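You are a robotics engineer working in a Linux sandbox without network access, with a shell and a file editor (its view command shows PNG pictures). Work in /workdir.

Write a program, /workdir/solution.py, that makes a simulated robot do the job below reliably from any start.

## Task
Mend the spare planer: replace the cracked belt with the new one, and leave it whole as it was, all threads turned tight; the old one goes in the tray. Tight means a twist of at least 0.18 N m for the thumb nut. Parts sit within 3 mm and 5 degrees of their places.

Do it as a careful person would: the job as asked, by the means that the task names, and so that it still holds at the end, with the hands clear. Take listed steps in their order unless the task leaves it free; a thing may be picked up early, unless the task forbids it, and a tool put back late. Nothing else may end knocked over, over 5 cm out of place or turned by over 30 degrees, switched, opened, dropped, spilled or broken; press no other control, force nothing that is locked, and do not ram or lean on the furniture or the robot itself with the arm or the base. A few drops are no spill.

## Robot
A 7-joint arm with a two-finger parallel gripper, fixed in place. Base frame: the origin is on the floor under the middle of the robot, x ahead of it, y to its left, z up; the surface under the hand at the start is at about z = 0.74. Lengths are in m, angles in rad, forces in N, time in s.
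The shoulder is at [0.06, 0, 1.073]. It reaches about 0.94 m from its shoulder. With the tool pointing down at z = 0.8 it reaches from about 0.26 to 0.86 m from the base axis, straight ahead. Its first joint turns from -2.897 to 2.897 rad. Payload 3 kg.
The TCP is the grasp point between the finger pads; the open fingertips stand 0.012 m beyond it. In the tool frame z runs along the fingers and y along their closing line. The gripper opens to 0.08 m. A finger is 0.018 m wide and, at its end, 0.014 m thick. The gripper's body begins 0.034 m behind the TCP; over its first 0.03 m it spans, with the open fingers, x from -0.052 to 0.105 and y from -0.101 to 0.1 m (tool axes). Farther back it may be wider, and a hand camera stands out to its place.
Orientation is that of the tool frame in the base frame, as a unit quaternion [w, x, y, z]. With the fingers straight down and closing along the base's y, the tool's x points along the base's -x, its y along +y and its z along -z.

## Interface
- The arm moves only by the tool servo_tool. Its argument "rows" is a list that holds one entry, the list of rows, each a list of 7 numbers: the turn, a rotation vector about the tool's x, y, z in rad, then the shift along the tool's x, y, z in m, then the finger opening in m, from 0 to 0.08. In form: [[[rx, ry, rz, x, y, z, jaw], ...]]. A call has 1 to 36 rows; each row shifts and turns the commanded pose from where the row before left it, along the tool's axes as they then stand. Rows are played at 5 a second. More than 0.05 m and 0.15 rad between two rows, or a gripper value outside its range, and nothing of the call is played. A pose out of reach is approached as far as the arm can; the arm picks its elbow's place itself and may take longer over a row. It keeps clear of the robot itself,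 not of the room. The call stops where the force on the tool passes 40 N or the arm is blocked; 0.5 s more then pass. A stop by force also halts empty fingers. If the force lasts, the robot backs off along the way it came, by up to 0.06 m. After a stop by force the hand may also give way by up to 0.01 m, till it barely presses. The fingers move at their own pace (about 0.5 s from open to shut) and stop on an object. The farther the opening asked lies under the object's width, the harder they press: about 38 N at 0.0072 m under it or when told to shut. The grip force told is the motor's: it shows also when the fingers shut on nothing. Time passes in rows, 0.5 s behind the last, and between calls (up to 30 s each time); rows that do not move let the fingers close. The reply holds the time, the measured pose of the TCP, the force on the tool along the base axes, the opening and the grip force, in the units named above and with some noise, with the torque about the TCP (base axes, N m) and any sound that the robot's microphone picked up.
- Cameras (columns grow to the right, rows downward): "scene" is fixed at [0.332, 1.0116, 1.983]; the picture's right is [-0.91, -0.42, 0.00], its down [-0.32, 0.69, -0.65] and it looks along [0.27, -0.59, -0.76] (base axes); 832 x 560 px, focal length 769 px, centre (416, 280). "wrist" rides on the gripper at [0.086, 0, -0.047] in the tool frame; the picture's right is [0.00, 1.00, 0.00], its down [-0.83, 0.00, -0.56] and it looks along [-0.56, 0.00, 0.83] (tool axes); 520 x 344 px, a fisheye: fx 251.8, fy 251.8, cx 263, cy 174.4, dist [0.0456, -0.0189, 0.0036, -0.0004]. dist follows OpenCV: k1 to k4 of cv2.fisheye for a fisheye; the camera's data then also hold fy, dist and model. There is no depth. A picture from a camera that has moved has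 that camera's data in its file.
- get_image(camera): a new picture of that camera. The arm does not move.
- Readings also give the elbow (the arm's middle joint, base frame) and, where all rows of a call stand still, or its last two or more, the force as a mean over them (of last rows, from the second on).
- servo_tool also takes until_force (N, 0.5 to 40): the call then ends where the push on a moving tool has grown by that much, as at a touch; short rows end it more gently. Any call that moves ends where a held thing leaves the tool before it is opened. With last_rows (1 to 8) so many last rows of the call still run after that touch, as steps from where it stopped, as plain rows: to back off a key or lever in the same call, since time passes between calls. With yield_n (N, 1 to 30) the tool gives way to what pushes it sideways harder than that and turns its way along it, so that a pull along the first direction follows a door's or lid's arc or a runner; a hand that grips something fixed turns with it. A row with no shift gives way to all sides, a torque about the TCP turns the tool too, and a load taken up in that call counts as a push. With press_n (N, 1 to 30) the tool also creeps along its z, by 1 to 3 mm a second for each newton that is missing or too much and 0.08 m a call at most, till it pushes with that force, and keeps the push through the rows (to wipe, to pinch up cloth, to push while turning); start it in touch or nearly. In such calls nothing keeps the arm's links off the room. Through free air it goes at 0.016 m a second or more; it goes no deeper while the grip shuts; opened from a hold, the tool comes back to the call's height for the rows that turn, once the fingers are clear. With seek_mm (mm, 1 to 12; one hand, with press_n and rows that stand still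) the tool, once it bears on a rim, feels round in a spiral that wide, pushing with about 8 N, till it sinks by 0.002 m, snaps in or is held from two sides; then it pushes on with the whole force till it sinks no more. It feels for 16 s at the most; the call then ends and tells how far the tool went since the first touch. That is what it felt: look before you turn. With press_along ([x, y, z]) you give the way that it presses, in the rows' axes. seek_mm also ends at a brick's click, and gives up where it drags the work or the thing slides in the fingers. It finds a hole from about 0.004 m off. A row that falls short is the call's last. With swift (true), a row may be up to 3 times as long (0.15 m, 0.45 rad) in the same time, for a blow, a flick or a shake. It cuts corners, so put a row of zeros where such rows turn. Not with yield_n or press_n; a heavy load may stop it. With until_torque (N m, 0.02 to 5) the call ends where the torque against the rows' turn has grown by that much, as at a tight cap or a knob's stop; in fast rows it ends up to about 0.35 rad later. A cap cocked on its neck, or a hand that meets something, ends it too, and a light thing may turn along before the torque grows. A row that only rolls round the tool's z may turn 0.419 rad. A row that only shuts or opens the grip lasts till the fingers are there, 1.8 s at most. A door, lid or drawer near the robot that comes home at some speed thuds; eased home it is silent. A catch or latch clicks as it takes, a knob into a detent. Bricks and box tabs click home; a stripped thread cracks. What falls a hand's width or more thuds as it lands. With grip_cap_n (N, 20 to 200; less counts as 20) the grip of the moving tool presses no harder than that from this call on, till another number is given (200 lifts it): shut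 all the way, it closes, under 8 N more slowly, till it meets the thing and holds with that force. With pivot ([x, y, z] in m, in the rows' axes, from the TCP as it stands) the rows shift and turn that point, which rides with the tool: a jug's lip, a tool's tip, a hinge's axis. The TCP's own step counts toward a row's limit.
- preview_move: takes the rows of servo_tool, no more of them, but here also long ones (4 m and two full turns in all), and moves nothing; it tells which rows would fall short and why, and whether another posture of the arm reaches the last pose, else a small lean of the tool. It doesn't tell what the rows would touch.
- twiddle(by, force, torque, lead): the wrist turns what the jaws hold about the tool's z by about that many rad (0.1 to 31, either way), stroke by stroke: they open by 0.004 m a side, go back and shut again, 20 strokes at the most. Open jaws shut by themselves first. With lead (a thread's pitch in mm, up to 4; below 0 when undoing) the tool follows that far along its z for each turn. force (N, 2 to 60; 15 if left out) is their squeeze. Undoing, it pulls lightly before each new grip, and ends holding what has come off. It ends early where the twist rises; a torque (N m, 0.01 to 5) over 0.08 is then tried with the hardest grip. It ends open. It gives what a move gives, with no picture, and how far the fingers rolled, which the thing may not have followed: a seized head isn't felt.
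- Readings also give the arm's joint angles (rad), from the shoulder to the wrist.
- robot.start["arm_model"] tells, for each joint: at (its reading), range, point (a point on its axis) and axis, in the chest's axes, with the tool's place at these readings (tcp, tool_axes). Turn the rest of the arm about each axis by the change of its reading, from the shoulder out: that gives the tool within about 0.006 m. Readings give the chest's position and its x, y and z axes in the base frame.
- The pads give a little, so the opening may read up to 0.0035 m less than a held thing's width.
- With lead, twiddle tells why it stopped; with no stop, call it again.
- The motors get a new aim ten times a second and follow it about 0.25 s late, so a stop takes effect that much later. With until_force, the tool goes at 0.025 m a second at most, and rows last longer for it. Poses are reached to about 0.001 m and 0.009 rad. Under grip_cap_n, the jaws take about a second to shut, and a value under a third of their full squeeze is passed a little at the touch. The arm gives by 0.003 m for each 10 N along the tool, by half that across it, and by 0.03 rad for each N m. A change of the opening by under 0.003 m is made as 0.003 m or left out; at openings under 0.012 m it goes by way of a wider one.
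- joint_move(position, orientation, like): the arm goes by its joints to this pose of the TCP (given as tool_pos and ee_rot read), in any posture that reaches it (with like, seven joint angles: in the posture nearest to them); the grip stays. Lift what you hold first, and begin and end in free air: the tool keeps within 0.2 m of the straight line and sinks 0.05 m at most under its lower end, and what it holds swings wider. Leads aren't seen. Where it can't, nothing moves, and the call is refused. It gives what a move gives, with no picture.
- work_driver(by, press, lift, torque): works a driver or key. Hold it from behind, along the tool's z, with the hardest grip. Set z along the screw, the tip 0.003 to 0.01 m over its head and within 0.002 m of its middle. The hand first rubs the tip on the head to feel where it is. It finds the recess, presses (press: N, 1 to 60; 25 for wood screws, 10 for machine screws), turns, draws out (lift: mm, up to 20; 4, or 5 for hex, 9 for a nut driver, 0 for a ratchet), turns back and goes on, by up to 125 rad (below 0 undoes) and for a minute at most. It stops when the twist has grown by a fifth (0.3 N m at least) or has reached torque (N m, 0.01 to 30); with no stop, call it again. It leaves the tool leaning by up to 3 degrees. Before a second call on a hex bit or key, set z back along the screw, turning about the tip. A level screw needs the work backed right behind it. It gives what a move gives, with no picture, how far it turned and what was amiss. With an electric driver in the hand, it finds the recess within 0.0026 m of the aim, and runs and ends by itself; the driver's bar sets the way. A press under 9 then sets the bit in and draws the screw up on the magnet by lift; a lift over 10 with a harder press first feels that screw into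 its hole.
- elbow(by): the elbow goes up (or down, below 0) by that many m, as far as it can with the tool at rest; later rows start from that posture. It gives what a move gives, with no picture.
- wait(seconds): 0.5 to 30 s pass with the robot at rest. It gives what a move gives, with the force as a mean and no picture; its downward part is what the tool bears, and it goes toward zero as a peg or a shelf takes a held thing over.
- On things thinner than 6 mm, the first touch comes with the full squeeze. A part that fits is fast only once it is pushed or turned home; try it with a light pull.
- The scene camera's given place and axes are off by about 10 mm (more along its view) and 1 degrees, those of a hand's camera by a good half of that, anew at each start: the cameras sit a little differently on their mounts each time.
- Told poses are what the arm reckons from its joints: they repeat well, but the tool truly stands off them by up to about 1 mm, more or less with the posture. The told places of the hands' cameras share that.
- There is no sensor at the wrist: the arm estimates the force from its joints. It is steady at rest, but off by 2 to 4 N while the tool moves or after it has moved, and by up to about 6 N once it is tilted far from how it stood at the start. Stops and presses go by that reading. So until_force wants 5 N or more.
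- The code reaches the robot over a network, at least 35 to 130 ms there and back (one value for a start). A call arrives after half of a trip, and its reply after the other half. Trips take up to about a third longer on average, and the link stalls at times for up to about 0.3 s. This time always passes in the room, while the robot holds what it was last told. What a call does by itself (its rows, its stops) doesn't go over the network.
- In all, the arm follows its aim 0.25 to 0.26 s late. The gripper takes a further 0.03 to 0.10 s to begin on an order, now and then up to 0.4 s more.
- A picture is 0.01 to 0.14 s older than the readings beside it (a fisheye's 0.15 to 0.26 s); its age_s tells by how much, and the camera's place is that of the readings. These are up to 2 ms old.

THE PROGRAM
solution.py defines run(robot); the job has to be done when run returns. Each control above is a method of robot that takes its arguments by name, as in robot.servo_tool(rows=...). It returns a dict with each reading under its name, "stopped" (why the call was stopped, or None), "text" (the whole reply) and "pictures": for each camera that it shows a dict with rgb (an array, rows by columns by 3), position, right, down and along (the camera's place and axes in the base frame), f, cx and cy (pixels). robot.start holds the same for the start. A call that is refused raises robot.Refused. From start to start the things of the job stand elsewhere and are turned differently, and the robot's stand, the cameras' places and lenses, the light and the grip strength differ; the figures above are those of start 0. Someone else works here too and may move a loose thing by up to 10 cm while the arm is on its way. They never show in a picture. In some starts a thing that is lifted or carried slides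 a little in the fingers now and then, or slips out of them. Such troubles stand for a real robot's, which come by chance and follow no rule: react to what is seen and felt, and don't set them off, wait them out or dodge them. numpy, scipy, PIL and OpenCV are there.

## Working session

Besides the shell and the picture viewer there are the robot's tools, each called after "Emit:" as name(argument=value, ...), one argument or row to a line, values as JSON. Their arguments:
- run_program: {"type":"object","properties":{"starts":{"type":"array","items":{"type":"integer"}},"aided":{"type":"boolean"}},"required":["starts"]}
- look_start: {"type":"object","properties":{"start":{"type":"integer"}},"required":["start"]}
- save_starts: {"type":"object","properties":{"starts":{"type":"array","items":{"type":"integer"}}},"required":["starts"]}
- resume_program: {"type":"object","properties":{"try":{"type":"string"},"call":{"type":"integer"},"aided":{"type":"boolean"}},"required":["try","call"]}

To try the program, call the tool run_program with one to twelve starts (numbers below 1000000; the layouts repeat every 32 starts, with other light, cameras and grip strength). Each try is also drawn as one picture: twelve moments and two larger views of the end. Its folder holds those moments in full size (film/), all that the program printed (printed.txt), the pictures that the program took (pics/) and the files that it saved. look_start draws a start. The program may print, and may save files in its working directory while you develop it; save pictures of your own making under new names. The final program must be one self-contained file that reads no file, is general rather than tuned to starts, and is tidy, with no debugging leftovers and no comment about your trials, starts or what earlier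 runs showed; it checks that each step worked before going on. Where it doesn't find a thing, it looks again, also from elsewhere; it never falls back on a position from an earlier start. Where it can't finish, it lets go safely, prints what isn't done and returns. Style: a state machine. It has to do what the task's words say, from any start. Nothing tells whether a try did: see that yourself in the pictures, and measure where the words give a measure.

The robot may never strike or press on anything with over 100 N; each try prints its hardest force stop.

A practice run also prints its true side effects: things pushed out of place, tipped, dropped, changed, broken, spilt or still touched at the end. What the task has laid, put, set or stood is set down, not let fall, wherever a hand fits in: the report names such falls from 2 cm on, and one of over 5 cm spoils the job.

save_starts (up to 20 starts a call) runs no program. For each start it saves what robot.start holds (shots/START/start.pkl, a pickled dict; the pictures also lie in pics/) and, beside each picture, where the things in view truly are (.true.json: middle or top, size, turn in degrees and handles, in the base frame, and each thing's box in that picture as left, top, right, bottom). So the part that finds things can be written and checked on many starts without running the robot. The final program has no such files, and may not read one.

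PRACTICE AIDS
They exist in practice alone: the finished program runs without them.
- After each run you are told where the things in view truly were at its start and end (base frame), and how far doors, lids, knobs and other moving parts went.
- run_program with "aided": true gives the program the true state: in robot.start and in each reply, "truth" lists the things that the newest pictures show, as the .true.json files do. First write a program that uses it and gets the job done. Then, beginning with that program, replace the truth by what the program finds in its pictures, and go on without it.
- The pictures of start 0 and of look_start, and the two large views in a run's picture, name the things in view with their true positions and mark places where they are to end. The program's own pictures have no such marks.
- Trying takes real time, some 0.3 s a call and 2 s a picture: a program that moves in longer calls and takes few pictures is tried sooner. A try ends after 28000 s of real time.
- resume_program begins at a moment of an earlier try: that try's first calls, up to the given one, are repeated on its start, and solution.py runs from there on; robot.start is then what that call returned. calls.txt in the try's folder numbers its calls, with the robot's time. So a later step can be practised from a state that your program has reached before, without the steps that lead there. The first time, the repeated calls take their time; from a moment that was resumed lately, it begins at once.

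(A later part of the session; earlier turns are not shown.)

```bash
cd /workdir && ls && wc -l src/*.py && cat build.sh drop.sh
```

```text
build.sh
dev
drop.sh
lg.sh
mm.py
mont.py
pics
rs.sh
runs
shots
solution.py
src
start0
sv.py
tab.py
v
  152 src/a_head.py
  365 src/b_vision.py
  211 src/c_find.py
  262 src/d_arm.py
  254 src/e_parts.py
  690 src/f_job.py
 1934 total
#!/bin/bash
# build.sh [dev]
cd /workdir; if [ "$1" = dev ]; then cat src/*.py dev/z_debug.py > solution.py; else cat src/*.py > solution.py; fi; python3 -c "import ast;ast.parse(open('solution.py').read())" && wc -l solution.py
#!/bin/bash
# drop.sh salt chance : dev build with injected drops
cd /workdir; ./build.sh dev; (echo "SALT, CHANCE = $1, $2"; cat dev/z_drop.py) >> solution.py
```

```bash
cd /workdir && cat src/a_head.py src/b_vision.py
```

```text
"""Replace the drive belt of the spare planer.

A state machine takes off the thumb nut and the belt cover, lays the cracked belt in the
scrap tray, fits the new belt, and puts cover and nut back.  All places come from the
pictures: outlines of the parts are fitted to the edges that the hand camera sees.

Frames are 4x4 matrices.  A part's frame has its origin in its underside, on the axis of
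the stud; x runs from the large pulley to the small one and z points up.
"""
from collections import Counter
from enum import Enum
from heapq import heappop, heappush
from itertools import product
from typing import NamedTuple

import cv2
import numpy as np
from scipy import ndimage
from scipy.spatial.transform import Rotation

# Heights in the base frame.
TABLE_Z = 0.740
TRAY_FLOOR_Z = 0.744
PLATE_Z = 0.896                 # the plate on which the cover sits

# The belt drive, with heights over the plate.
HALF_SPAN = 0.0406              # from the stud to either pulley
BELT_SEAT = 0.005
PULLEY_TOP = 0.020
NUT_SEAT = 0.025
STUD_TOP = 0.037
THREAD = 0.006                  # how far the nut travels on its thread
LEAD = 0.001                    # and how far in one turn
DRIVE_SKEW = np.radians(104)    # of the pulleys' line against the short side of the cradle

TRAY_INSIDE = np.array([0.174, 0.124])
TRAY_HEIGHT = 0.03
CARD_SIZE = (0.42, 0.297)       # the instruction card that stands on the table
CARD_LEAN = np.radians(60)
TABLE_COLOUR = np.array([108.0, 94.0, 92.0])

X, Y, Z = np.eye(3)


# ------------------------------------------------------------------------------ geometry

def frame(at=(0, 0, 0), yaw=0.0, turn=None):
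    """A frame at a place, turned about z by yaw or by the given rotation matrix."""
    c, s = np.cos(yaw), np.sin(yaw)
    T = np.eye(4)
    T[:3, :3] = [[c, -s, 0], [s, c, 0], [0, 0, 1]] if turn is None else turn
    T[:3, 3] = at
    return T


def twist(step):
    """The frame of a shift (step[:3]) and a rotation vector (step[3:])."""
    return frame(step[:3], turn=Rotation.from_rotvec(step[3:6]).as_matrix())


def turned(T, point, by):
    """The frame T, turned about a point by a rotation vector."""
    return twist(np.r_[point, by]) @ frame(-np.asarray(point)) @ T


def untwist(T):
    return np.r_[T[:3, 3], Rotation.from_matrix(T[:3, :3]).as_rotvec()]


def inverse(T):
    return frame(-T[:3, :3].T @ T[:3, 3], turn=T[:3, :3].T)


def place(T, points):
    return np.asarray(points, float) @ T[:3, :3].T + T[:3, 3]


def shifted(T, by):
    return frame(by) @ T


def lifted(T, z):
    """The frame T brought to the height z."""
    return shifted(T, (z - T[2, 3]) * Z)


def yaw_of(T):
    return np.arctan2(T[1, 0], T[0, 0])


def tilt_of(T):
    return np.arccos(np.clip(T[2, 2], -1, 1))


def apart(a, b):
    """How far two frames lie from each other: distance and angle."""
    step = untwist(inverse(a) @ b)
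    return np.linalg.norm(step[:3]), np.linalg.norm(step[3:])


def wrap(angle):
    return (angle + np.pi) % (2 * np.pi) - np.pi


def unit(v):
    return v / (np.linalg.norm(v, axis=-1, keepdims=True) + 1e-12)


def heading(yaw):
    return np.array([np.cos(yaw), np.sin(yaw), 0.0])


def loop(large, small, half_span, spacing):
    """Points and outward normals of the outline round two circles, anticlockwise."""
    knee = np.arccos((large - small) / (2 * half_span)) if half_span else np.pi / 2
    points, normals = [], []
    for centre, radius, first, last, onward in ((half_span, small, -knee, knee, large),
                                                (-half_span, large, knee, 2 * np.pi - knee, small)):
        count = max(3, round(radius * (last - first) / spacing))
        for angle in first + (last - first) * (np.arange(count) + 0.5) / count:
            points.append(centre * X + radius * heading(angle))
            normals.append(heading(angle))
        a, b = centre * X + radius * heading(last), -centre * X + onward * heading(last)
        count = round(np.linalg.norm(b - a) / spacing) if half_span else 0
        for k in range(count):
            points.append(a + (b - a) * (k + 0.5) / count)
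            normals.append(heading(last))
    return np.array(points), np.array(normals)


def circle(radius, spacing=0.002, at=0.0):
    points, normals = loop(radius, radius, 0, spacing)
    return points + at * X, normals


def oval(large, spacing=0.003):
    """An outline that follows both pulleys, with this radius round the large one."""
    return loop(large, large - 0.006, HALF_SPAN, spacing)


def at_heights(outline, *heights):
    return np.vstack([outline[0] + z * Z for z in heights])


def oblong(length, width, spacing):
    """Points and outward normals along the sides of a rectangle."""
    points, normals = [], []
    for normal, depth, side in ((X, length, width), (Y, width, length), (-X, length, width), (-Y, width, length)):
        for along in np.linspace(-0.45, 0.45, round(side / spacing)):
            points.append(normal * depth / 2 + np.cross(Z, normal) * along * side)
            normals.append(normal)
    return np.array(points), np.array(normals)


# ------------------------------------------------------------------------------ pictures

def ramp(value, low, high):
    return np.clip((value - low) / (high - low), 0, 1)


class View:
    """A picture with its camera.  `mount` corrects the camera's told place and `gains` its colours."""

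    def __init__(self, picture, mount=None, gains=1.0, tool=None, opening=0.0):
        axes = np.array([picture['right'], picture['down'], picture['along']], float).T
        left, _, right = np.linalg.svd(axes)
        self.told = frame(picture['position'], turn=left @ right)
        self.mount = np.eye(4) if mount is None else mount
        self.gains, self.tool, self.opening = gains, tool, opening
        self.focal = np.array([picture['f'], picture.get('fy', picture['f'])])
        self.centre = np.array([picture['cx'], picture['cy']]) - 0.5
        self.dist = picture.get('dist')
        self.rgb = cv2.GaussianBlur(np.asarray(picture['rgb'], np.float32), (0, 0), 0.6)
        self.maps = {}

    @property
    def camera(self):
        return self.told @ self.mount

    @property
    def eye(self):
        return self.camera[:3, 3]

    def pixels(self, seen):
        """Pixels of points that are given in the camera's frame."""
        if self.dist is None:
            return seen[..., :2] / np.maximum(seen[..., 2:], 1e-6) * self.focal + self.centre
        radius = np.hypot(seen[..., 0], seen[..., 1]) + 1e-12
        angle = np.minimum(np.arctan2(radius, seen[..., 2]), 1.8)
        bent = angle * np.polyval([*self.dist[::-1], 1.0], angle ** 2)
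        return seen[..., :2] * (bent / radius)[..., None] * self.focal + self.centre

    def project(self, points):
        return self.pixels(place(inverse(self.camera), points))

    def read(self, image, pixels):
        """Values of an image at a two-dimensional array of pixels; 0 outside."""
        pixels = pixels.astype(np.float32)
        return cv2.remap(image, pixels[..., 0], pixels[..., 1], cv2.INTER_LINEAR)

    def map(self, name):
        """How much each pixel looks like a material, from 0 to 1."""
        if name not in self.maps:
            self.maps[name] = getattr(self, '_' + name)().astype(np.float32)
        return self.maps[name]

    def _tints(self):
        """Per pixel: red over green, green over blue, and brightness."""
        r, g, b = np.moveaxis(self.rgb * self.gains, 2, 0)
        return np.dstack([(r - g) / (r + g + 16), (g - b) / (g + b + 16), np.maximum(np.maximum(r, g), b)])

    def _yellow(self):
        red, yellow, _ = np.moveaxis(self.map('tints'), 2, 0)
        return ramp(yellow - 0.8 * np.abs(red - 0.04), 0.04, 0.22)

    def _brass(self):
        red, yellow, bright = np.moveaxis(self.map('tints'), 2, 0)
        glare = 0.1 * ramp(bright, 150, 240)
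        return ramp(yellow + glare - 0.9 * np.maximum(np.abs(red - 0.04) - 0.04, 0), 0.09, 0.22)

    def _teal(self):
        red, yellow, _ = np.moveaxis(self.map('tints'), 2, 0)
        return ramp(-red - np.abs(yellow + 0.06), 0.03, 0.25)

    def _black(self):
        red, yellow, bright = np.moveaxis(self.map('tints'), 2, 0)
        return ramp(red + yellow, 0.03, -0.035) * ramp(yellow - red, 0.07, 0.025) * ramp(bright, 170, 70)

    def _dark(self):
        return ramp(np.log(self.map('tints')[..., 2] + 10), np.log(170), np.log(30))

    def _dull(self):
        red, yellow, _ = np.moveaxis(self.map('tints'), 2, 0)
        return ramp(np.hypot(red - 0.035, yellow - 0.025), 0.13, 0.045)

    def _rubber(self):
        """Not bounded by 1, so that an edge between two dark things shows as well."""
        return np.maximum(np.log(200 / (self.map('tints')[..., 2] + 10)), 0) / 0.75 + 0.4 * self.map('dull')

    def _streak(self):
        """Narrow dull bands that are darker than what lies on both sides of them."""
        bright = self.map('tints')[..., 2]
        speck, band = (cv2.getStructuringElement(cv2.MORPH_ELLIPSE, (size, size)) for size in (3, 21))
        depth = cv2.morphologyEx(cv2.morphologyEx(np.log(bright + 10), cv2.MORPH_OPEN, speck), cv2.MORPH_BLACKHAT, band)
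        return ramp(depth, 0.05, 0.3) * (0.2 + 0.8 * self.map('dull')) * ramp(bright, 130, 80)

    def _grey(self):
        red, yellow, _ = np.moveaxis(self.map('tints'), 2, 0)
        return ramp(np.abs(red + 0.005), 0.06, 0.025) * ramp(yellow, 0.16, 0.1)

    def _white(self):
        return self.map('grey') * ramp(self.map('tints')[..., 2], 60, 105)

    def _table(self):
        red, yellow, bright = np.moveaxis(self.map('tints'), 2, 0)
        return ramp(np.abs(red - 0.06), 0.055, 0.04) * ramp(np.abs(yellow - 0.01), 0.08, 0.06) * (bright > 30)

    def _housing(self):
        red, yellow, _ = np.moveaxis(self.map('tints'), 2, 0)
        return ramp(-red - np.abs(yellow + 0.06), 0.12, 0.3)

    def _clear(self):
        """1 where the lens shows the room, 0 outside its circle and on the robot's hand."""
        rows, columns = self.rgb.shape[:2]
        clear = self.map('lens').copy()
        if self.tool is not None:
            for side in (-1, 1):
                for outline in FINGER:
                    corners = [[x, side * (self.opening / 2 + y), z] for x, y, z in outline]
                    hull = cv2.convexHull(self.project(place(self.tool, corners)).round().astype(np.int32))
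                    cv2.fillConvexPoly(clear, hull, 0.0)
            clear[rows - 24:] = 0
        return cv2.erode(clear, np.ones((5, 5), np.uint8))

    def _lens(self):
        rows, columns = self.rgb.shape[:2]
        lens = np.zeros((rows, columns))
        lens[3:-3, 3:-3] = 1
        if self.dist is not None:
            v, u = np.mgrid[:rows, :columns]
            lens *= np.hypot(u - self.centre[0], v - self.centre[1]) < 1.02 * self.focal[0]
        return lens


def colour_gains(views, points):
    """Gains that undo the camera's cast and exposure, judged by the commonest colour at points of the table."""
    colours = []
    for view in views:
        pixels = view.project(points)[None]
        colours.append(view.read(view.rgb, pixels)[view.read(view.map('clear'), pixels) > 0.99])
    colours = np.vstack(colours + [TABLE_COLOUR]) + 1.0
    hues = np.log(colours[:, ::2] / colours[:, 1:2])
    alike = np.linalg.norm(hues[:, None] - hues[None], axis=2) < 0.05
    return TABLE_COLOUR / np.median(colours[alike[alike.sum(1).argmax()]], axis=0)


# Pad and shank of a finger as convex bodies; y counts outward from the pad's face.
FINGER = [[(x, y, z) for x in (-0.011, 0.011) for y in (-0.001, 0.017) for z in (0.013, -0.012)],
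          [(x, y, z) for x in (-0.012, 0.012) for y, z in ((0, -0.008), (0.02, -0.002), (0.045, -0.034), (0.01, -0.034))]]


# ------------------------------------------------------------------------------ outlines

class Rim:
    """The contour of a prism, or a flat outline; a material with a minus lies outside it.

    With `side` 1 it shows only from above, with -1 only from below.
    """

    def __init__(self, outline, low, high, material=None, inner=False, side=0):
        self.points, self.normals = outline[0], -outline[1] if inner else outline[1]
        self.low, self.high, self.material, self.inner, self.side = low, high, material, inner, side

    def showing(self, facing, cap, up):
        """Which points of the upper or lower edge show, and the directions that lead off the material there."""
        if self.low == self.high:
            return np.full(len(facing), cap), self.normals
        return (facing > 0) != cap, self.normals + up * Z

    def edges(self, eye):
        """Points, tangents and outward directions of the edges that show from the eye."""
        if self.side and self.side * unit(eye - self.high * Z)[2] < 0.25:
            return np.zeros((0, 9))
        facing = (unit(eye - self.points) * self.normals).sum(1)
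        found = []
        for z, up, other in ((self.high, 1, self.low), (self.low, -1, self.high)):
            cap = up * (eye[2] - z) > 0
            shows, outward = self.showing(facing, cap, up)
            points = self.points + z * Z
            if self.inner and not cap:
                mouth = points + (eye - points) * min((other - z) / (eye[2] - z - 1e-9 * up), 1)
                shows &= (mouth @ self.normals.T - (self.points * self.normals).sum(1)).min(1) > 0.001
            found.append(np.c_[points, np.cross(Z, self.normals), outward][shows])
        return np.vstack(found)


class Wall(Rim):
    """The side of a prism, as a band that is darker than the faces next to it."""

    def showing(self, facing, cap, up):
        return facing > 0.15, np.tile(up * Z, (len(facing), 1))


class Sheet:
    """The four edges of a rectangle that leans back from its foot."""

    def __init__(self, width, height, lean, material):
        points, normals = oblong(height, width, 0.01)
        slope = twist([0, 0, 0, 0, -lean, 0])
        self.lines = np.c_[place(slope, points + height / 2 * X), place(slope, np.cross(Z, normals)),
                           place(slope, normals)]
        self.material = material

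    def edges(self, eye):
        return self.lines


class Shape:
    """A rigid thing as a set of rims; `hiders` are upright cylinders (x, radius, low, high) on it."""

    def __init__(self, *rims, hiders=()):
        self.rims, self.hiders = rims, hiders

    def edges(self, eye):
        for rim in self.rims:
            edges = rim.edges(eye)
            for at, radius, low, high in self.hiders:
                for z in np.linspace(low, high, 4):
                    share = (z - edges[:, 2]) / (eye[2] - edges[:, 2])
                    passing = edges[:, :3] + (eye - edges[:, :3]) * share[:, None]
                    hidden = np.hypot(passing[:, 0] - at, passing[:, 1]) < radius
                    edges = edges[~(hidden & (edges[:, 2] < low) & (share < 1))]
            if len(edges):
                yield rim, edges


COVER_RIM = Rim(oval(0.02635), 0, 0.0244, 'black')
COVER = Shape(COVER_RIM, Wall(oval(0.0238), 0, 0.0224, 'dark', inner=True, side=-1))
NUT = Shape(Rim(circle(0.0127, 0.0015), 0.004, 0.015, 'brass'), Rim(circle(0.003, 0.001), 0.015, 0.015, 'dark', side=1),
            Rim(circle(0.003, 0.001), 0, 0, 'dark', side=-1))
NEW_BELT = Shape(Rim(oval(0.0206), 0, 0.012, 'yellow'), Rim(oval(0.0176), 0, 0.012, 'yellow', inner=True))
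OLD_BELT = Shape(Wall(oval(0.0206), 0, 0.012, 'rubber'), Wall(oval(0.0176), 0, 0.012, 'rubber', inner=True))
CLOSED_DRIVE = Shape(COVER_RIM, Rim(circle(0.0128), 0.04, 0.04), hiders=[(0, 0.0145, 0.026, 0.04)])
OPEN_DRIVE = Shape(Rim(oval(0.0263), -0.0005, -0.0005, '-teal'),
                   Rim(circle(0.0145, at=-HALF_SPAN), 0.0202, 0.0202),
                   Rim(circle(0.0085, at=HALF_SPAN), 0.0202, 0.0202),
                   Rim(circle(0.0048, at=-HALF_SPAN), 0.0207, 0.0207),
                   Rim(circle(0.0048, at=HALF_SPAN), 0.0207, 0.0207),
                   hiders=[(-HALF_SPAN, 0.018, 0.002, 0.018), (HALF_SPAN, 0.012, 0.002, 0.018),
                           (0, 0.004, 0.021, STUD_TOP)])
TRAY = Shape(Wall(oblong(*TRAY_INSIDE, 0.008), TRAY_FLOOR_Z - TABLE_Z, TRAY_HEIGHT, 'dark', inner=True))
CARD = Shape(Sheet(*CARD_SIZE, CARD_LEAN, 'white'))


# ------------------------------------------------------------------------------ fitting

def match_edges(view, shape, pose, reach, mask='clear'):
    """Look for the shape's edges within `reach` pixels of where the pose puts them.

    Gives rows of: point on the shape (3), normal in the picture (2), pixel found (2), weight.
    """
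    seen = inverse(view.camera) @ pose
    steps = np.arange(-reach - 3, reach + 3.01, 0.5)
    rows = [np.zeros((0, 8))]
    for rim, edges in shape.edges(inverse(seen)[:3, 3]):
        points = edges[:, :3]
        pixel = view.pixels(place(seen, points))
        along = unit(view.pixels(place(seen, points + 1e-4 * edges[:, 3:6])) - pixel)
        outward = view.pixels(place(seen, points + 1e-4 * edges[:, 6:9])) - pixel
        normal = np.c_[along[:, 1], -along[:, 0]]
        normal *= np.sign((normal * outward).sum(1))[:, None]
        line = pixel[:, None] + steps[None, :, None] * normal[:, None]
        colour = sum(view.read(view.rgb, line + k * along[:, None]) for k in (-1.2, 0, 1.2)) / 3
        slope = np.linalg.norm(colour[:, 7:-5] - colour[:, 5:-7], axis=2)
        level = np.linalg.norm(colour[:, 6:-6], axis=2) + 40
        contrast = slope / level
        merit = np.sqrt(contrast)
        if rim.material:
            like = view.read(view.map(rim.material.lstrip('-')), line)
            drop = (like[:, 2:-10] - like[:, 10:-2]) * (-1 if rim.material[0] == '-' else 1)
            merit = merit * (0.05 + ramp(drop, 0, 0.4))
        offsets = steps[6:-6]
        best = np.argmax(merit * np.exp(-0.5 * (offsets / (reach + 0.5)) ** 2), axis=1)
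        index = np.arange(len(best))
        for _ in range(2):
            best = np.clip(best, 1, len(offsets) - 2)
            best = best - 1 + np.argmax([slope[index, best + k] for k in (-1, 0, 1)], axis=0)
        inside = (best > 0) & (best < len(offsets) - 1)
        best = np.clip(best, 1, len(offsets) - 2)
        before, peak, after = (slope[index, best + k] for k in (-1, 0, 1))
        offset = offsets[best] + 0.25 * np.clip((before - after) / (before - 2 * peak + after - 1e-9), -1, 1)
        weight = ramp(merit[index, best], 0.04, 0.2) * inside
        usable = view.read(view.map(mask), pixel[:, None])[:, 0] > 0.99
        rows.append(np.c_[points, normal, pixel + offset[:, None] * normal, weight][usable])
    return np.vstack(rows)


def misfit(view, camera, pose, matches):
    """Distances in pixels between the matched edges and the shape at the pose."""
    pixel = view.pixels(place(inverse(camera) @ pose, matches[:, :3]))
    return ((pixel - matches[:, 5:7]) * matches[:, 3:5]).sum(1)


def solve(residuals, weights, spread, tolerance):
    """Robust Gauss-Newton from zero; `spread` is how far each unknown is expected to go."""
    free = np.flatnonzero(spread)
    x = np.zeros(len(spread))
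    base = residuals(x)
    slopes = np.array([(residuals(np.eye(len(x))[k] * 1e-5) - base) / 1e-5 for k in free]).T
    scale = np.asarray(spread, float)[free]
    for _ in range(6):
        w = weights / (1 + ((base + slopes @ x[free]) / tolerance) ** 2) ** 2
        normal = slopes.T @ (slopes * w[:, None]) + np.diag(1 / scale ** 2)
        x[free] = -np.linalg.solve(normal, slopes.T @ (w * base))
    return x


FLAT = (0.01, 0.01, 0, 0, 0, 0.1)       # a thing that lies on a known level
LEVEL = (0.01, 0.01, 0.005, 0, 0, 0.1)
LOOSE = (0.01, 0.01, 0.01, 0.1, 0.1, 0.1)


def tally(view, shape, pose, mask='clear'):
    """How many of the shape's visible edge points a picture bears out, and how many there are."""
    matches = match_edges(view, shape, pose, 2.5, mask)
    return (matches[:, 7] * (np.abs(misfit(view, view.camera, pose, matches)) < 1.2)).sum(), len(matches)


def support(views, shape, pose, mask='clear'):
    """The share of the shape's visible edges that the pictures bear out."""
    hits, count = np.sum([tally(view, shape, pose, mask) for view in views], axis=0)
    return hits / max(count, 20 * len(views))


def align(views, shape, pose, spread, reaches, mask='clear', about=None):
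    """Move the shape onto the edges in the pictures.

    The spread counts along the shape's own axes, or along those of the frame `about`.
    """
    def moved(step):
        return pose @ twist(step) if about is None else about @ twist(step) @ inverse(about) @ pose

    for reach in reaches:
        matches = [match_edges(view, shape, pose, reach, mask) for view in views]
        if sum(map(len, matches)) < 8:
            break
        step = solve(lambda x: np.concatenate([misfit(view, view.camera, moved(x), m)
                                               for view, m in zip(views, matches)]),
                     np.concatenate([m[:, 7] for m in matches]), spread, 0.5 * reach)
        pose = moved(step)
    return pose


def fit(views, shape, pose, spread=FLAT, reaches=(8, 5, 3, 2, 2), mask='clear', about=None):
    """The aligned pose of a shape and the support for it."""
    pose = align(views, shape, pose, spread, reaches, mask, about)
    return pose, support(views, shape, pose, mask)


def fit_around(views, shape, pose, nudges, spread=FLAT, reaches=(8, 5, 3, 2, 2), mask='clear'):
    """The best of several fits that begin at the pose changed by each nudge."""
    fits = [fit(views, shape, pose @ twist(np.array(nudge, float)), spread, reaches, mask) for nudge in nudges]
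    return max(fits, key=lambda found: found[1])


def calibrate(views, shape, pose, mount, reaches):
    """Fit the camera's mount and the pose of a level shape to views from several sides."""
    for reach in reaches:
        matches = [match_edges(view, shape, pose, reach) for view in views]
        step = solve(lambda x: np.concatenate([misfit(view, view.camera @ twist(x[6:]), pose @ twist(x[:6]), m)
                                               for view, m in zip(views, matches)]),
                     np.concatenate([m[:, 7] for m in matches]),
                     FLAT + (0.004,) * 3 + (0.012,) * 3, max(0.5 * reach, 1.2))
        pose, mount = pose @ twist(step[:6]), mount @ twist(step[6:])
        for view in views:
            view.mount = mount
    return pose, mount
```

```bash
cd /workdir && cat src/c_find.py src/d_arm.py
```

```text
# ------------------------------------------------------------------------------ searching

def plan_view(view, name, centre, z, half, cell):
    """A material's map on a square of the level z, seen from above, and the cells' places."""
    steps = np.arange(-half, half + cell / 2, cell)
    x, y = np.meshgrid(centre[0] + steps, centre[1] + steps)
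    points = np.dstack([x, y, np.full_like(x, z)])
    return view.read(view.map(name) * view.map('clear'), view.project(points)), points


def peaks(score, count, apart):
    """Rows and columns of the highest few places of a score."""
    score = score.copy()
    for _ in range(count):
        row, column = np.unravel_index(score.argmax(), score.shape)
        yield row, column
        cv2.circle(score, (int(column), int(row)), apart, -9.0, -1)


def rectangle(x0, x1, y0, y1):
    return np.array([[x0, y0, 0], [x1, y0, 0], [x1, y1, 0], [x0, y1, 0]], float)


class Pattern:
    """How a thing looks from above: a figure of its material on a ground of something else.

    Figure and ground are lists of (outline, 1 to add it or 0 to cut it out), at the height `level`.
    """

    def __init__(self, shape, material, level, figure, ground, cell, yaws, least):
        self.shape, self.material, self.level, self.cell = shape, material, level, cell
        self.figure, self.ground, self.yaws, self.least = figure, ground, np.radians(yaws), least
        self.size = max(np.linalg.norm(outline, axis=1).max() for outline, _ in figure + ground)

    def kernel(self, yaw):
        half = int(self.size / self.cell) + 2
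        layers = []
        for outlines in (self.figure, self.ground):
            layer = np.zeros((2 * half + 1,) * 2, np.uint8)
            for outline, value in outlines:
                corners = place(frame(yaw=yaw), outline)[:, :2] / self.cell + half
                cv2.fillPoly(layer, [(corners * 16).round().astype(np.int32)], 255 * value, cv2.LINE_8, 4)
            layers.append(layer.astype(np.float32) / layer.sum())
        return layers[0] - layers[1]

    def search(self, view, centre, z, radius, yaw=0.0, count=3):
        """Sightings (merit, pose, support) of the thing standing on the level z, best first."""
        image, points = plan_view(view, self.material, centre, z + self.level, radius + self.size, self.cell)
        scores = np.array([cv2.filter2D(image, -1, self.kernel(yaw + turn), borderType=cv2.BORDER_CONSTANT)
                           for turn in self.yaws])
        best = scores.max(0) * (np.linalg.norm(points[..., :2] - centre[:2], axis=2) < radius)
        sightings = []
        for row, column in peaks(best, count, round(0.02 / self.cell)):
            if best[row, column] < self.least:
                break
            guess = frame([*points[row, column, :2], z], yaw + self.yaws[scores[:, row, column].argmax()])
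            pose, backed = fit([view], self.shape, guess, FLAT, (7, 5, 3, 3, 2, 2))
            sightings.append((backed * np.sqrt(best[row, column]), pose, backed))
        return sorted(sightings, key=lambda sighting: -sighting[0])


NUT_PATTERN = Pattern(NUT, 'brass', 0.010, [(circle(0.012)[0], 1)], [(circle(0.028)[0], 1), (circle(0.019)[0], 0)],
                      0.0015, [0], 0.4)
TRAY_PATTERN = Pattern(TRAY, 'grey', 0.015, [(rectangle(-0.085, 0.085, -0.06, 0.06), 1)],
                       [(rectangle(-0.12, 0.12, -0.095, 0.095), 1), (rectangle(-0.097, 0.097, -0.072, 0.072), 0)],
                       0.004, range(-90, 90, 5), 0.4)
CARD_PATTERN = Pattern(CARD, 'white', 0.0, [(rectangle(0.002, 0.025, -0.2, 0.2), 1)],
                       [(rectangle(-0.03, 0.012, -0.26, 0.26), 1), (rectangle(-0.004, 0.02, -0.22, 0.22), 0)],
                       0.005, range(-45, 46, 3), 0.25)


def housing_places(view, count=2):
    """Where a picture shows large patches of the planer's colour within the arm's reach."""
    cell = 0.01
    image, points = plan_view(view, 'housing', (0, 0), PLATE_Z - 0.02, 1.05, cell)
    score = cv2.GaussianBlur(image, (0, 0), 0.05 / cell)
    score *= np.abs(np.hypot(points[..., 0], points[..., 1]) - 0.68) < 0.35
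    return [(score[at], points[at]) for at in peaks(score, count, round(0.25 / cell)) if score[at] > 0.04]


def find_drive(view, centre, radius=0.2):
    """The pose of the belt cover with the nut on it, and the support for it."""
    best = None, 0.0
    for _, nut, _ in NUT_PATTERN.search(view, centre, PLATE_Z + NUT_SEAT, radius, count=4):
        turns = [(0, 0, 0, 0, 0, yaw) for yaw in np.radians(np.arange(0, 360, 10))]
        pose, _ = fit_around([view], CLOSED_DRIVE, lifted(nut, PLATE_Z), turns, LEVEL, (7, 5, 5, 3))
        found = fit_around([view], CLOSED_DRIVE, pose, turns[::18], LEVEL, (10, 7, 5, 3, 3, 2))
        best = max(best, found, key=lambda pair: pair[1])
    return best


def calibrate_on_drive(views, drive):
    """The drive's pose and the camera's mount, from views of the closed drive; the first three are far ones.

    The far views give a first shift of the camera, with which all edges are then fitted.
    """
    sightings = [(view, *find_drive(view, drive[:3, 3], 0.06)) for view in views[:3]]
    sightings = [(view, pose) for view, pose, backed in sightings if backed > 0.5]
    mount = views[0].mount
    if len(sightings) > 1:
        slopes = np.vstack([np.c_[X, Y, -view.camera[:3, :3]] for view, _ in sightings])
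        x, y, *shift = np.linalg.lstsq(slopes, np.concatenate([pose[:3, 3] - PLATE_Z * Z for _, pose in sightings]))[0]
        drive, mount = frame([x, y, PLATE_Z], yaw_of(drive)), mount @ frame(shift)
    for view in views:
        view.mount = mount
    return calibrate(views, CLOSED_DRIVE, drive, mount, (24, 20, 16, 12, 8, 5, 3, 2, 2))


class Volume:
    """How much each cell of the space over the table looks like a material in three views at once.

    What lies inside the blocks belongs to them, as the planer's brass-coloured trigger does.
    """

    CELL = 0.003

    def __init__(self, views, material, centre, radius, blocks):
        half = max(radius, 0.11)
        self.low, high = np.r_[centre[:2] - half, TABLE_Z], np.r_[centre[:2] + half, PLATE_Z + 0.08]
        self.points = np.stack(np.meshgrid(*map(np.arange, self.low, high, [self.CELL] * 3), indexing='ij'), -1)
        rows = self.points.reshape(len(self.points), -1, 3)
        likes = np.sort([view.read(view.map(material) * view.map('clear'), view.project(rows)) for view in views], 0)
        columns = self.points[:, :, 0].reshape(-1, 3)
        floor = bedrock(blocks, columns, 0.002)
        ceiling = (ground(blocks, columns, 0.05) + 0.06) * (np.linalg.norm((columns - centre)[:, :2], axis=1) < radius)
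        heights = self.points[..., 2]
        floor, ceiling = (level.reshape(*heights.shape[:2], 1) for level in (floor, ceiling))
        self.values = (0.7 * likes[0] + 0.3 * likes[1]).reshape(heights.shape) * (heights >= floor)
        self.likely = heights < ceiling

    def score(self, part, turns, places):
        """How well poses of a part's middle put its figure on the material and its surround off it."""
        means = []
        for points in (part.figure, part.surround):
            cells = ((points - part.middle) @ turns.swapaxes(-1, -2) + places[..., None, :] - self.low) / self.CELL
            inside = np.clip((cells + 0.5).astype(np.int32), 0, np.array(self.values.shape) - 1)
            means.append((self.values[tuple(np.moveaxis(inside, -1, 0))].mean(-1), cells[..., 2].min(-1)))
        (figure, lowest), (surround, _) = means
        return figure - surround - ramp(-lowest, 0.7, 3)

    def guesses(self, part, count=16, tries=40000):
        """Poses of a part that fit well: random ones, bettered by ever smaller changes."""
        random = np.random.default_rng(0)
        stands_out = np.maximum(self.values - ndimage.uniform_filter(self.values, (15, 15, 1)), 1e-4) * self.likely
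        odds = stands_out.ravel().astype(float) ** 2
        seeds = random.choice(self.points.reshape(-1, 3), tries, p=odds / odds.sum())
        ways_to_lie = random.choice([(9, 0.02, 0.02), (9, 0.15, 0.4), (9, 0.15, 2), (9, 0.6, 0.6)], tries)
        turns = Rotation.from_euler('ZYX', random.normal(size=(tries, 3)) * ways_to_lie).as_matrix()
        places = seeds - np.einsum('nij,nj->ni', turns, random.choice(part.figure, tries) - part.middle)
        scores = self.score(part, turns, places)
        for keep, step in zip((500, 400, 300, 200, 150, 100, 80, 60), (6, 5, 4, 3, 3, 2, 2, 1)):
            best = unlike(scores, turns, places)[:keep]
            noise = random.normal(size=(len(best), 40, 6)) * step * [0.001, 0.001, 0.001, 0.05, 0.02, 0.02]
            noise[:, 0] = 0
            spins = Rotation.from_rotvec(noise[..., 3:].reshape(-1, 3)).as_matrix().reshape(-1, 40, 3, 3)
            turns, places = turns[best, None] @ spins, places[best, None] + noise[..., :3]
            scores = self.score(part, turns, places)
            pick = np.arange(len(best)), scores.argmax(1)
            turns, places, scores = turns[pick], places[pick], scores[pick]
        chosen = []
        for k in unlike(scores, turns, places):
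            if scores[k] > 0.06 and (np.linalg.norm(places[chosen] - places[k], axis=1) < 0.03).sum() < 4:
                chosen.append(k)
        return [frame(places[k], turn=turns[k]) @ frame(-part.middle) for k in chosen[:count]]


def unlike(scores, turns, places):
    """Indices of the best pose in each cell of place and tilt, best first."""
    order = np.argsort(-scores)
    cells = np.c_[places / 0.02, 3 * turns[:, :, 2] * np.sign(turns[:, 2:, 2])].round()[order]
    return order[np.sort(np.unique(cells, axis=0, return_index=True)[1])]


NUDGES = np.random.default_rng(0).normal(size=(12, 6)) * [0.004, 0.004, 0.004, 0.35, 0.12, 0.1]


def find_part(views, part, around, radius, blocks):
    """The pose in which the views show a part, however it lies, and the support for it.

    The last three views are searched; all of them judge.
    """
    def judged(guess, step):
        middle = guess @ frame(part.middle)
        pose = align(views, part.shape, middle @ twist(step) @ frame(-part.middle), (0.01,) * 3 + (0.2,) * 3,
                     (7, 5, 3, 2), about=middle)
        figure, centre = place(pose, part.figure), place(pose, part.middle)
        if (figure[:, 2] < bedrock(blocks, figure) - 0.003).mean() > 0.25:
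            return -np.inf, 0.0, pose
        hits, counts = np.array([tally(view, part.shape, pose) for view in views]).T
        hits *= 0.5 + 0.5 * ramp(volume.score(part, pose[:3, :3], centre), 0.05, 0.22)
        gap = abs(place(pose, part.points)[:, 2].min() - ground(blocks, centre[None])[0])
        afloat = ramp(gap, 0.0015, 0.004) * (gap < 0.008)
        shares = np.sort(hits / np.maximum(counts, 20))[len(views) // 3:]
        return hits.sum() - 0.4 * counts.sum() - 8 * len(views) * afloat, shares.mean(), pose

    def bettered(found):
        for steps in (part.look_alikes, NUDGES, part.look_alikes):
            found = max([found] + [judged(found[2], step) for step in steps], key=merit)
        return found

    def merit(sighting):
        return sighting[0]

    volume, leaders = Volume(views[-3:], part.material, around, radius, blocks), []
    for found in sorted((judged(guess, np.zeros(6)) for guess in volume.guesses(part)), key=merit, reverse=True):
        if found[1] > 0.25 and all(apart(found[2], other[2])[0] > 0.03 for other in leaders):
            leaders.append(found)
    _, backed, pose = max(map(bettered, leaders[:2]), key=merit, default=(0, 0.0, None))
    return pose, backed


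# ------------------------------------------------------------------------------ the arm

SHOULDER = np.array([0.06, 0.0, 1.073])
FULL_STRETCH = 0.708                        # from the shoulder to the wrist
MIDDLE_ROLL = np.radians(45)                # of the tool's yaw against the arm's azimuth
ROLL_PLAY = np.radians(150)
FREE_Z = 1.12                               # over everything on the table
DOWN = frame(turn=np.diag([-1.0, 1.0, -1.0]))


class Trouble(Exception):
    """A step did not work out."""


class Slipped(Trouble):
    """The held part has left the fingers."""


def azimuth(point):
    return np.arctan2(point[1] - SHOULDER[1], point[0] - SHOULDER[0])


def pointing(at, yaw, lean=(0, 0)):
    """The tool with its fingers down, its camera behind the heading `yaw`, then leant about x and y."""
    return twist(np.r_[at, lean, 0]) @ frame(yaw=yaw) @ DOWN


def posture(tool):
    """The arguments of `pointing` in one row, with the yaw counted as the wrist has to roll."""
    lean = unit(np.cross(-Z, tool[:3, 2])) * lean_of(tool)
    yaw = yaw_of(twist(np.r_[0, 0, 0, -lean]) @ tool @ DOWN)
    middle = azimuth(tool[:3, 3]) + MIDDLE_ROLL
    return np.r_[tool[:3, 3], middle + wrap(yaw - middle), lean[:2]]


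def between(start, goal, pace, turn):
    """Tool frames after the start up to the goal, at most `pace` and `turn` apart."""
    a, b = posture(start), posture(goal)
    count = int(max(np.linalg.norm(b[:3] - a[:3]) / pace, np.linalg.norm(b[3:] - a[3:]) / turn)) + 1
    return [pointing(p[:3], p[3], p[4:]) for p in np.linspace(a, b, count + 1)[1:]]


def wrist_of(tool):
    along = tool[:3, 2]
    flange = tool[:3, 3] - 0.207 * along
    out = flange - SHOULDER
    return flange - 0.088 * unit(out - along * (out @ along))


def stretch(tool):
    return np.linalg.norm(wrist_of(tool) - SHOULDER)


def reachable(tool):
    roll = posture(tool)[3] - azimuth(tool[:3, 3])
    return stretch(tool) < FULL_STRETCH and abs(roll - MIDDLE_ROLL) < ROLL_PLAY


def drawn_in(tool):
    """The tool frame, drawn toward the robot as far as the arm's length asks."""
    while stretch(tool) > FULL_STRETCH + 0.003:
        tool = shifted(tool, -0.003 * heading(azimuth(tool[:3, 3])))
    return tool


def grid(x0, x1, y0, y1, z):
    return [(x, y, z) for x in np.linspace(x0, x1, int((x1 - x0) / 0.02) + 2)
            for y in np.linspace(y0, y1, int((y1 - y0) / 0.02) + 2)]


# The gripper's body with its ends, the bracket with the camera across it, and the flange over both.
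PALM = np.vstack([grid(-0.031, 0.031, -0.06, 0.06, -0.034), grid(-0.017, 0.017, -0.101, 0.101, -0.04),
                  grid(-0.031, 0.031, -0.101, 0.101, -0.07), grid(-0.053, -0.04, -0.016, 0.016, -0.045),
                  grid(0.04, 0.085, -0.03, 0.03, -0.04), grid(0.09, 0.103, -0.02, 0.02, -0.054),
                  grid(0.08, 0.111, -0.03, 0.03, -0.07), grid(-0.062, 0.062, -0.062, 0.062, -0.11)])


def body_points(tool):
    """Points on the underside of the gripper's body and of the wrist."""
    return np.vstack([place(tool, PALM), wrist_of(tool) - 0.06 * Z + circle(0.06, 0.04)[0]])


def finger_points(tool, opening):
    return place(tool, [(x, side * (opening / 2 + y), z) for x in (-0.009, 0, 0.009) for side in (-1, 1)
                        for y, z in ((0, 0.012), (0.007, 0.012), (0.014, 0.012), (0.018, -0.005), (0.032, -0.022))])


def lean_of(tool):
    return tilt_of(tool @ DOWN)


class Arm:
    """Moves the tool and keeps the latest readings; `aim` is the pose that the motors are told."""

    def __init__(self, robot):
        self.robot = robot
        self.read(robot.start)
        self.aim = self.pose
        self.jaw = min(self.opening, 0.08)
        self.mount, self.gains = np.eye(4), np.ones(3)
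        self.least_opening = None       # under this, what was held is gone

    def read(self, reply):
        """Take in a reply; gives the reason for which the call was stopped, if any."""
        w, x, y, z = reply['ee_rot']
        self.pose = frame(reply['tool_pos'], turn=Rotation.from_quat([x, y, z, w]).as_matrix())
        self.opening, self.joints = reply['opening'], reply['joint angles']
        return reply['stopped'] or ''

    def settle(self, reply):
        """Take in the reply to a move and bring the aim in line with it."""
        stop = self.read(reply)
        gap = untwist(inverse(self.aim) @ self.pose)
        if np.greater(apart(self.aim, self.pose), (0.012, 0.07)).any():
            stop = stop or 'it falls short'
        for part, jitter in ((gap[:3], 0.0008), (gap[3:], 0.009)):
            part *= 1.0 if stop else 0.3 + 0.7 * ramp(np.linalg.norm(part), jitter, 2.5 * jitter)
        self.aim = self.aim @ twist(gap)
        if self.least_opening is not None and self.opening < self.least_opening:
            self.least_opening = None
            raise Slipped('the part has slipped out of the fingers')
        return stop

    def rows(self, way):
        steps = [untwist(inverse(a) @ b) for a, b in zip([self.aim] + way, way)]
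        return [[*map(float, step[3:]), *map(float, step[:3]), self.jaw] for step in steps]

    def follow(self, way, **options):
        """Go through closely spaced tool frames; gives the reason for a stop on the way."""
        for first in range(0, len(way), 36):
            part = way[first:first + 36]
            if np.greater(apart(self.aim, part[0]), (0.049, 0.148)).any():
                return 'it falls short'
            reply = self.robot.servo_tool(rows=[self.rows(part)], **options)
            self.aim = part[-1]
            stop = self.settle(reply)
            if stop:
                return stop
        return ''

    def move(self, goal, pace=0.02, **options):
        return self.follow(between(self.aim, goal, pace, 0.12), **options)

    def rise(self, by, pace=0.01):
        if self.move(drawn_in(shifted(self.aim, by * Z)), pace):
            raise Trouble('the hand was held back as it rose')

    def draw_back(self, by, pace=0.01):
        if self.move(drawn_in(self.aim @ frame(-by * Z)), pace):
            raise Trouble('the hand was held back')

    @property
    def winding(self):
        """How far the upper arm is rolled out of the upright plane through the hand."""
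        return abs(self.joints[2])

    def lift_elbow(self):
        self.settle(self.robot.elbow(by=0.3))

    def unwind(self):
        """Rise into free air and take the plain posture there, with the elbow up and the wrist straight."""
        self.lift_elbow()
        self.move(drawn_in(lifted(self.aim, max(self.aim[2, 3], FREE_Z))))
        if self.pose[2, 3] < FREE_Z - 0.1:
            raise Trouble('the hand does not get into free air')
        yaw = azimuth(self.pose[:3, 3])
        self.aim = pointing(np.r_[SHOULDER[:2], FREE_Z] + 0.45 * heading(yaw), yaw)
        self.settle(self.robot.joint_move(position=self.aim[:3, 3].tolist(), like=[float(yaw), -0.3, 0, 2.2, 0, 1.3, 0],
                                          orientation=np.roll(Rotation.from_matrix(self.aim[:3, :3]).as_quat(), 1).tolist()))

    def feel_down(self, goal, force, pace=0.004):
        """Go to the goal or to a touch before it; gives the height that is left."""
        self.move(goal, pace, until_force=force)
        return self.pose[2, 3] - goal[2, 3]

    def feel_round(self, radius_mm):
        """Bear on what lies under the hand and feel in a spiral for the place where it sinks."""
        self.follow([self.aim] * 5, press_n=6, seek_mm=radius_mm)
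        self.aim = self.pose

    def grip(self, opening, **options):
        self.jaw, self.least_opening = opening, None
        self.follow([self.aim], **options)

    def twiddle(self, **options):
        reply = self.robot.twiddle(**options)
        stop = self.read(reply)
        self.aim, self.jaw = self.pose, self.opening
        return stop, reply['fingers rolled']

    def can_reach(self, goal):
        rows = self.rows(between(self.aim, goal, 0.2, 0.8))
        return 'would fall short' not in self.robot.preview_move(rows=[rows])['text']

    def look(self):
        """A picture of the hand camera, taken at rest."""
        self.settle(self.robot.wait(seconds=0.5))
        picture = self.robot.get_image(camera='wrist')['pictures']['wrist']
        return View(picture, self.mount, self.gains, self.pose, self.opening)


# ------------------------------------------------------------------------------ the room

class Block:
    """An obstacle on the table: a rectangle in a frame, grown by `radius`, and its top.

    Its front rises with the `slope`.  A `rough` one only bounds a thing that has hollows.
    """

    def __init__(self, pose, x0, x1, y0, y1, top, radius=0.0, slope=1e3, rough=False):
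        self.seen_from, self.low, self.high = inverse(pose), np.array([x0, y0]), np.array([x1, y1])
        self.top, self.radius, self.slope, self.rough = top, radius, slope, rough

    def height(self, points, margin):
        flat, margin = place(self.seen_from, points)[:, :2], margin + self.radius
        inside = np.linalg.norm(flat - np.clip(flat, self.low, self.high), axis=1) <= margin
        front = TABLE_Z + self.slope * (flat[:, 0] - self.low[0] + margin)
        return np.where(inside, np.minimum(self.top, front), TABLE_Z)

    def holds(self, point):
        return self.height(point[None], 0.0)[0] > point[2]


def ground(blocks, points, margin=0.0):
    """The height of whatever stands within the margin of each point."""
    return np.max([np.full(len(points), TABLE_Z)] + [block.height(points, margin) for block in blocks], axis=0)


def bedrock(blocks, points, margin=0.0):
    """The height under which no part is to be had at each point; rough blocks have hollows near their tops."""
    return np.max([block.height(points, margin) - 0.025 * block.rough for block in blocks], axis=0)


def headroom(blocks, points, margin):
    return (points[:, 2] - ground(blocks, points, margin)).min()


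def crowding(blocks, beside, tool, opening):
    """A cost for how near the hand comes to the blocks, and its fingers to those beside them."""
    def cost(blocks, points, levels):
        return next((cost for margin, room, cost in levels if headroom(blocks, points, margin) > room), np.inf)

    return (cost(blocks, body_points(tool), ((0.025, 0.006, 0.0), (0.015, 0.006, 0.3), (0.008, 0.005, 1.3), (0.004, 0.003, 3.0)))
            + cost(beside, finger_points(tool, opening), ((0.01, -0.001, 0.0), (0.005, -0.001, 0.5), (0.0015, -0.001, 1.5))))


def way_over(blocks, stations, opening, load):
    """Tool frames that lead by the stations well over the blocks, with the load's points in the hand."""
    start, goal = stations[0], stations[-1]
    way = [start] + [tool for a, b in zip(stations, stations[1:]) for tool in between(a, b, 0.02, 0.12)]
    heights = np.array([tool[2, 3] for tool in way])
    room = [headroom(blocks, np.vstack([body_points(tool), finger_points(tool, opening), place(tool, load)]), 0.03)
            for tool in way]
    heights = np.maximum(heights, heights - room + 0.02)
    apart = np.abs(np.subtract.outer(np.arange(len(way)), np.arange(len(way))))
    heights = (heights - 0.025 * np.maximum(apart - 1, 0)).max(1)
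    heights = np.minimum(np.maximum.accumulate(heights), np.maximum.accumulate(heights[::-1])[::-1])
    corners = [start] + [drawn_in(lifted(tool, z)) for tool, z in zip(way, heights)] + [goal]
    return [tool for a, b in zip(corners, corners[1:]) if not np.allclose(a, b, atol=1e-5)
            for tool in between(a, b, 0.035, 0.13)]
```

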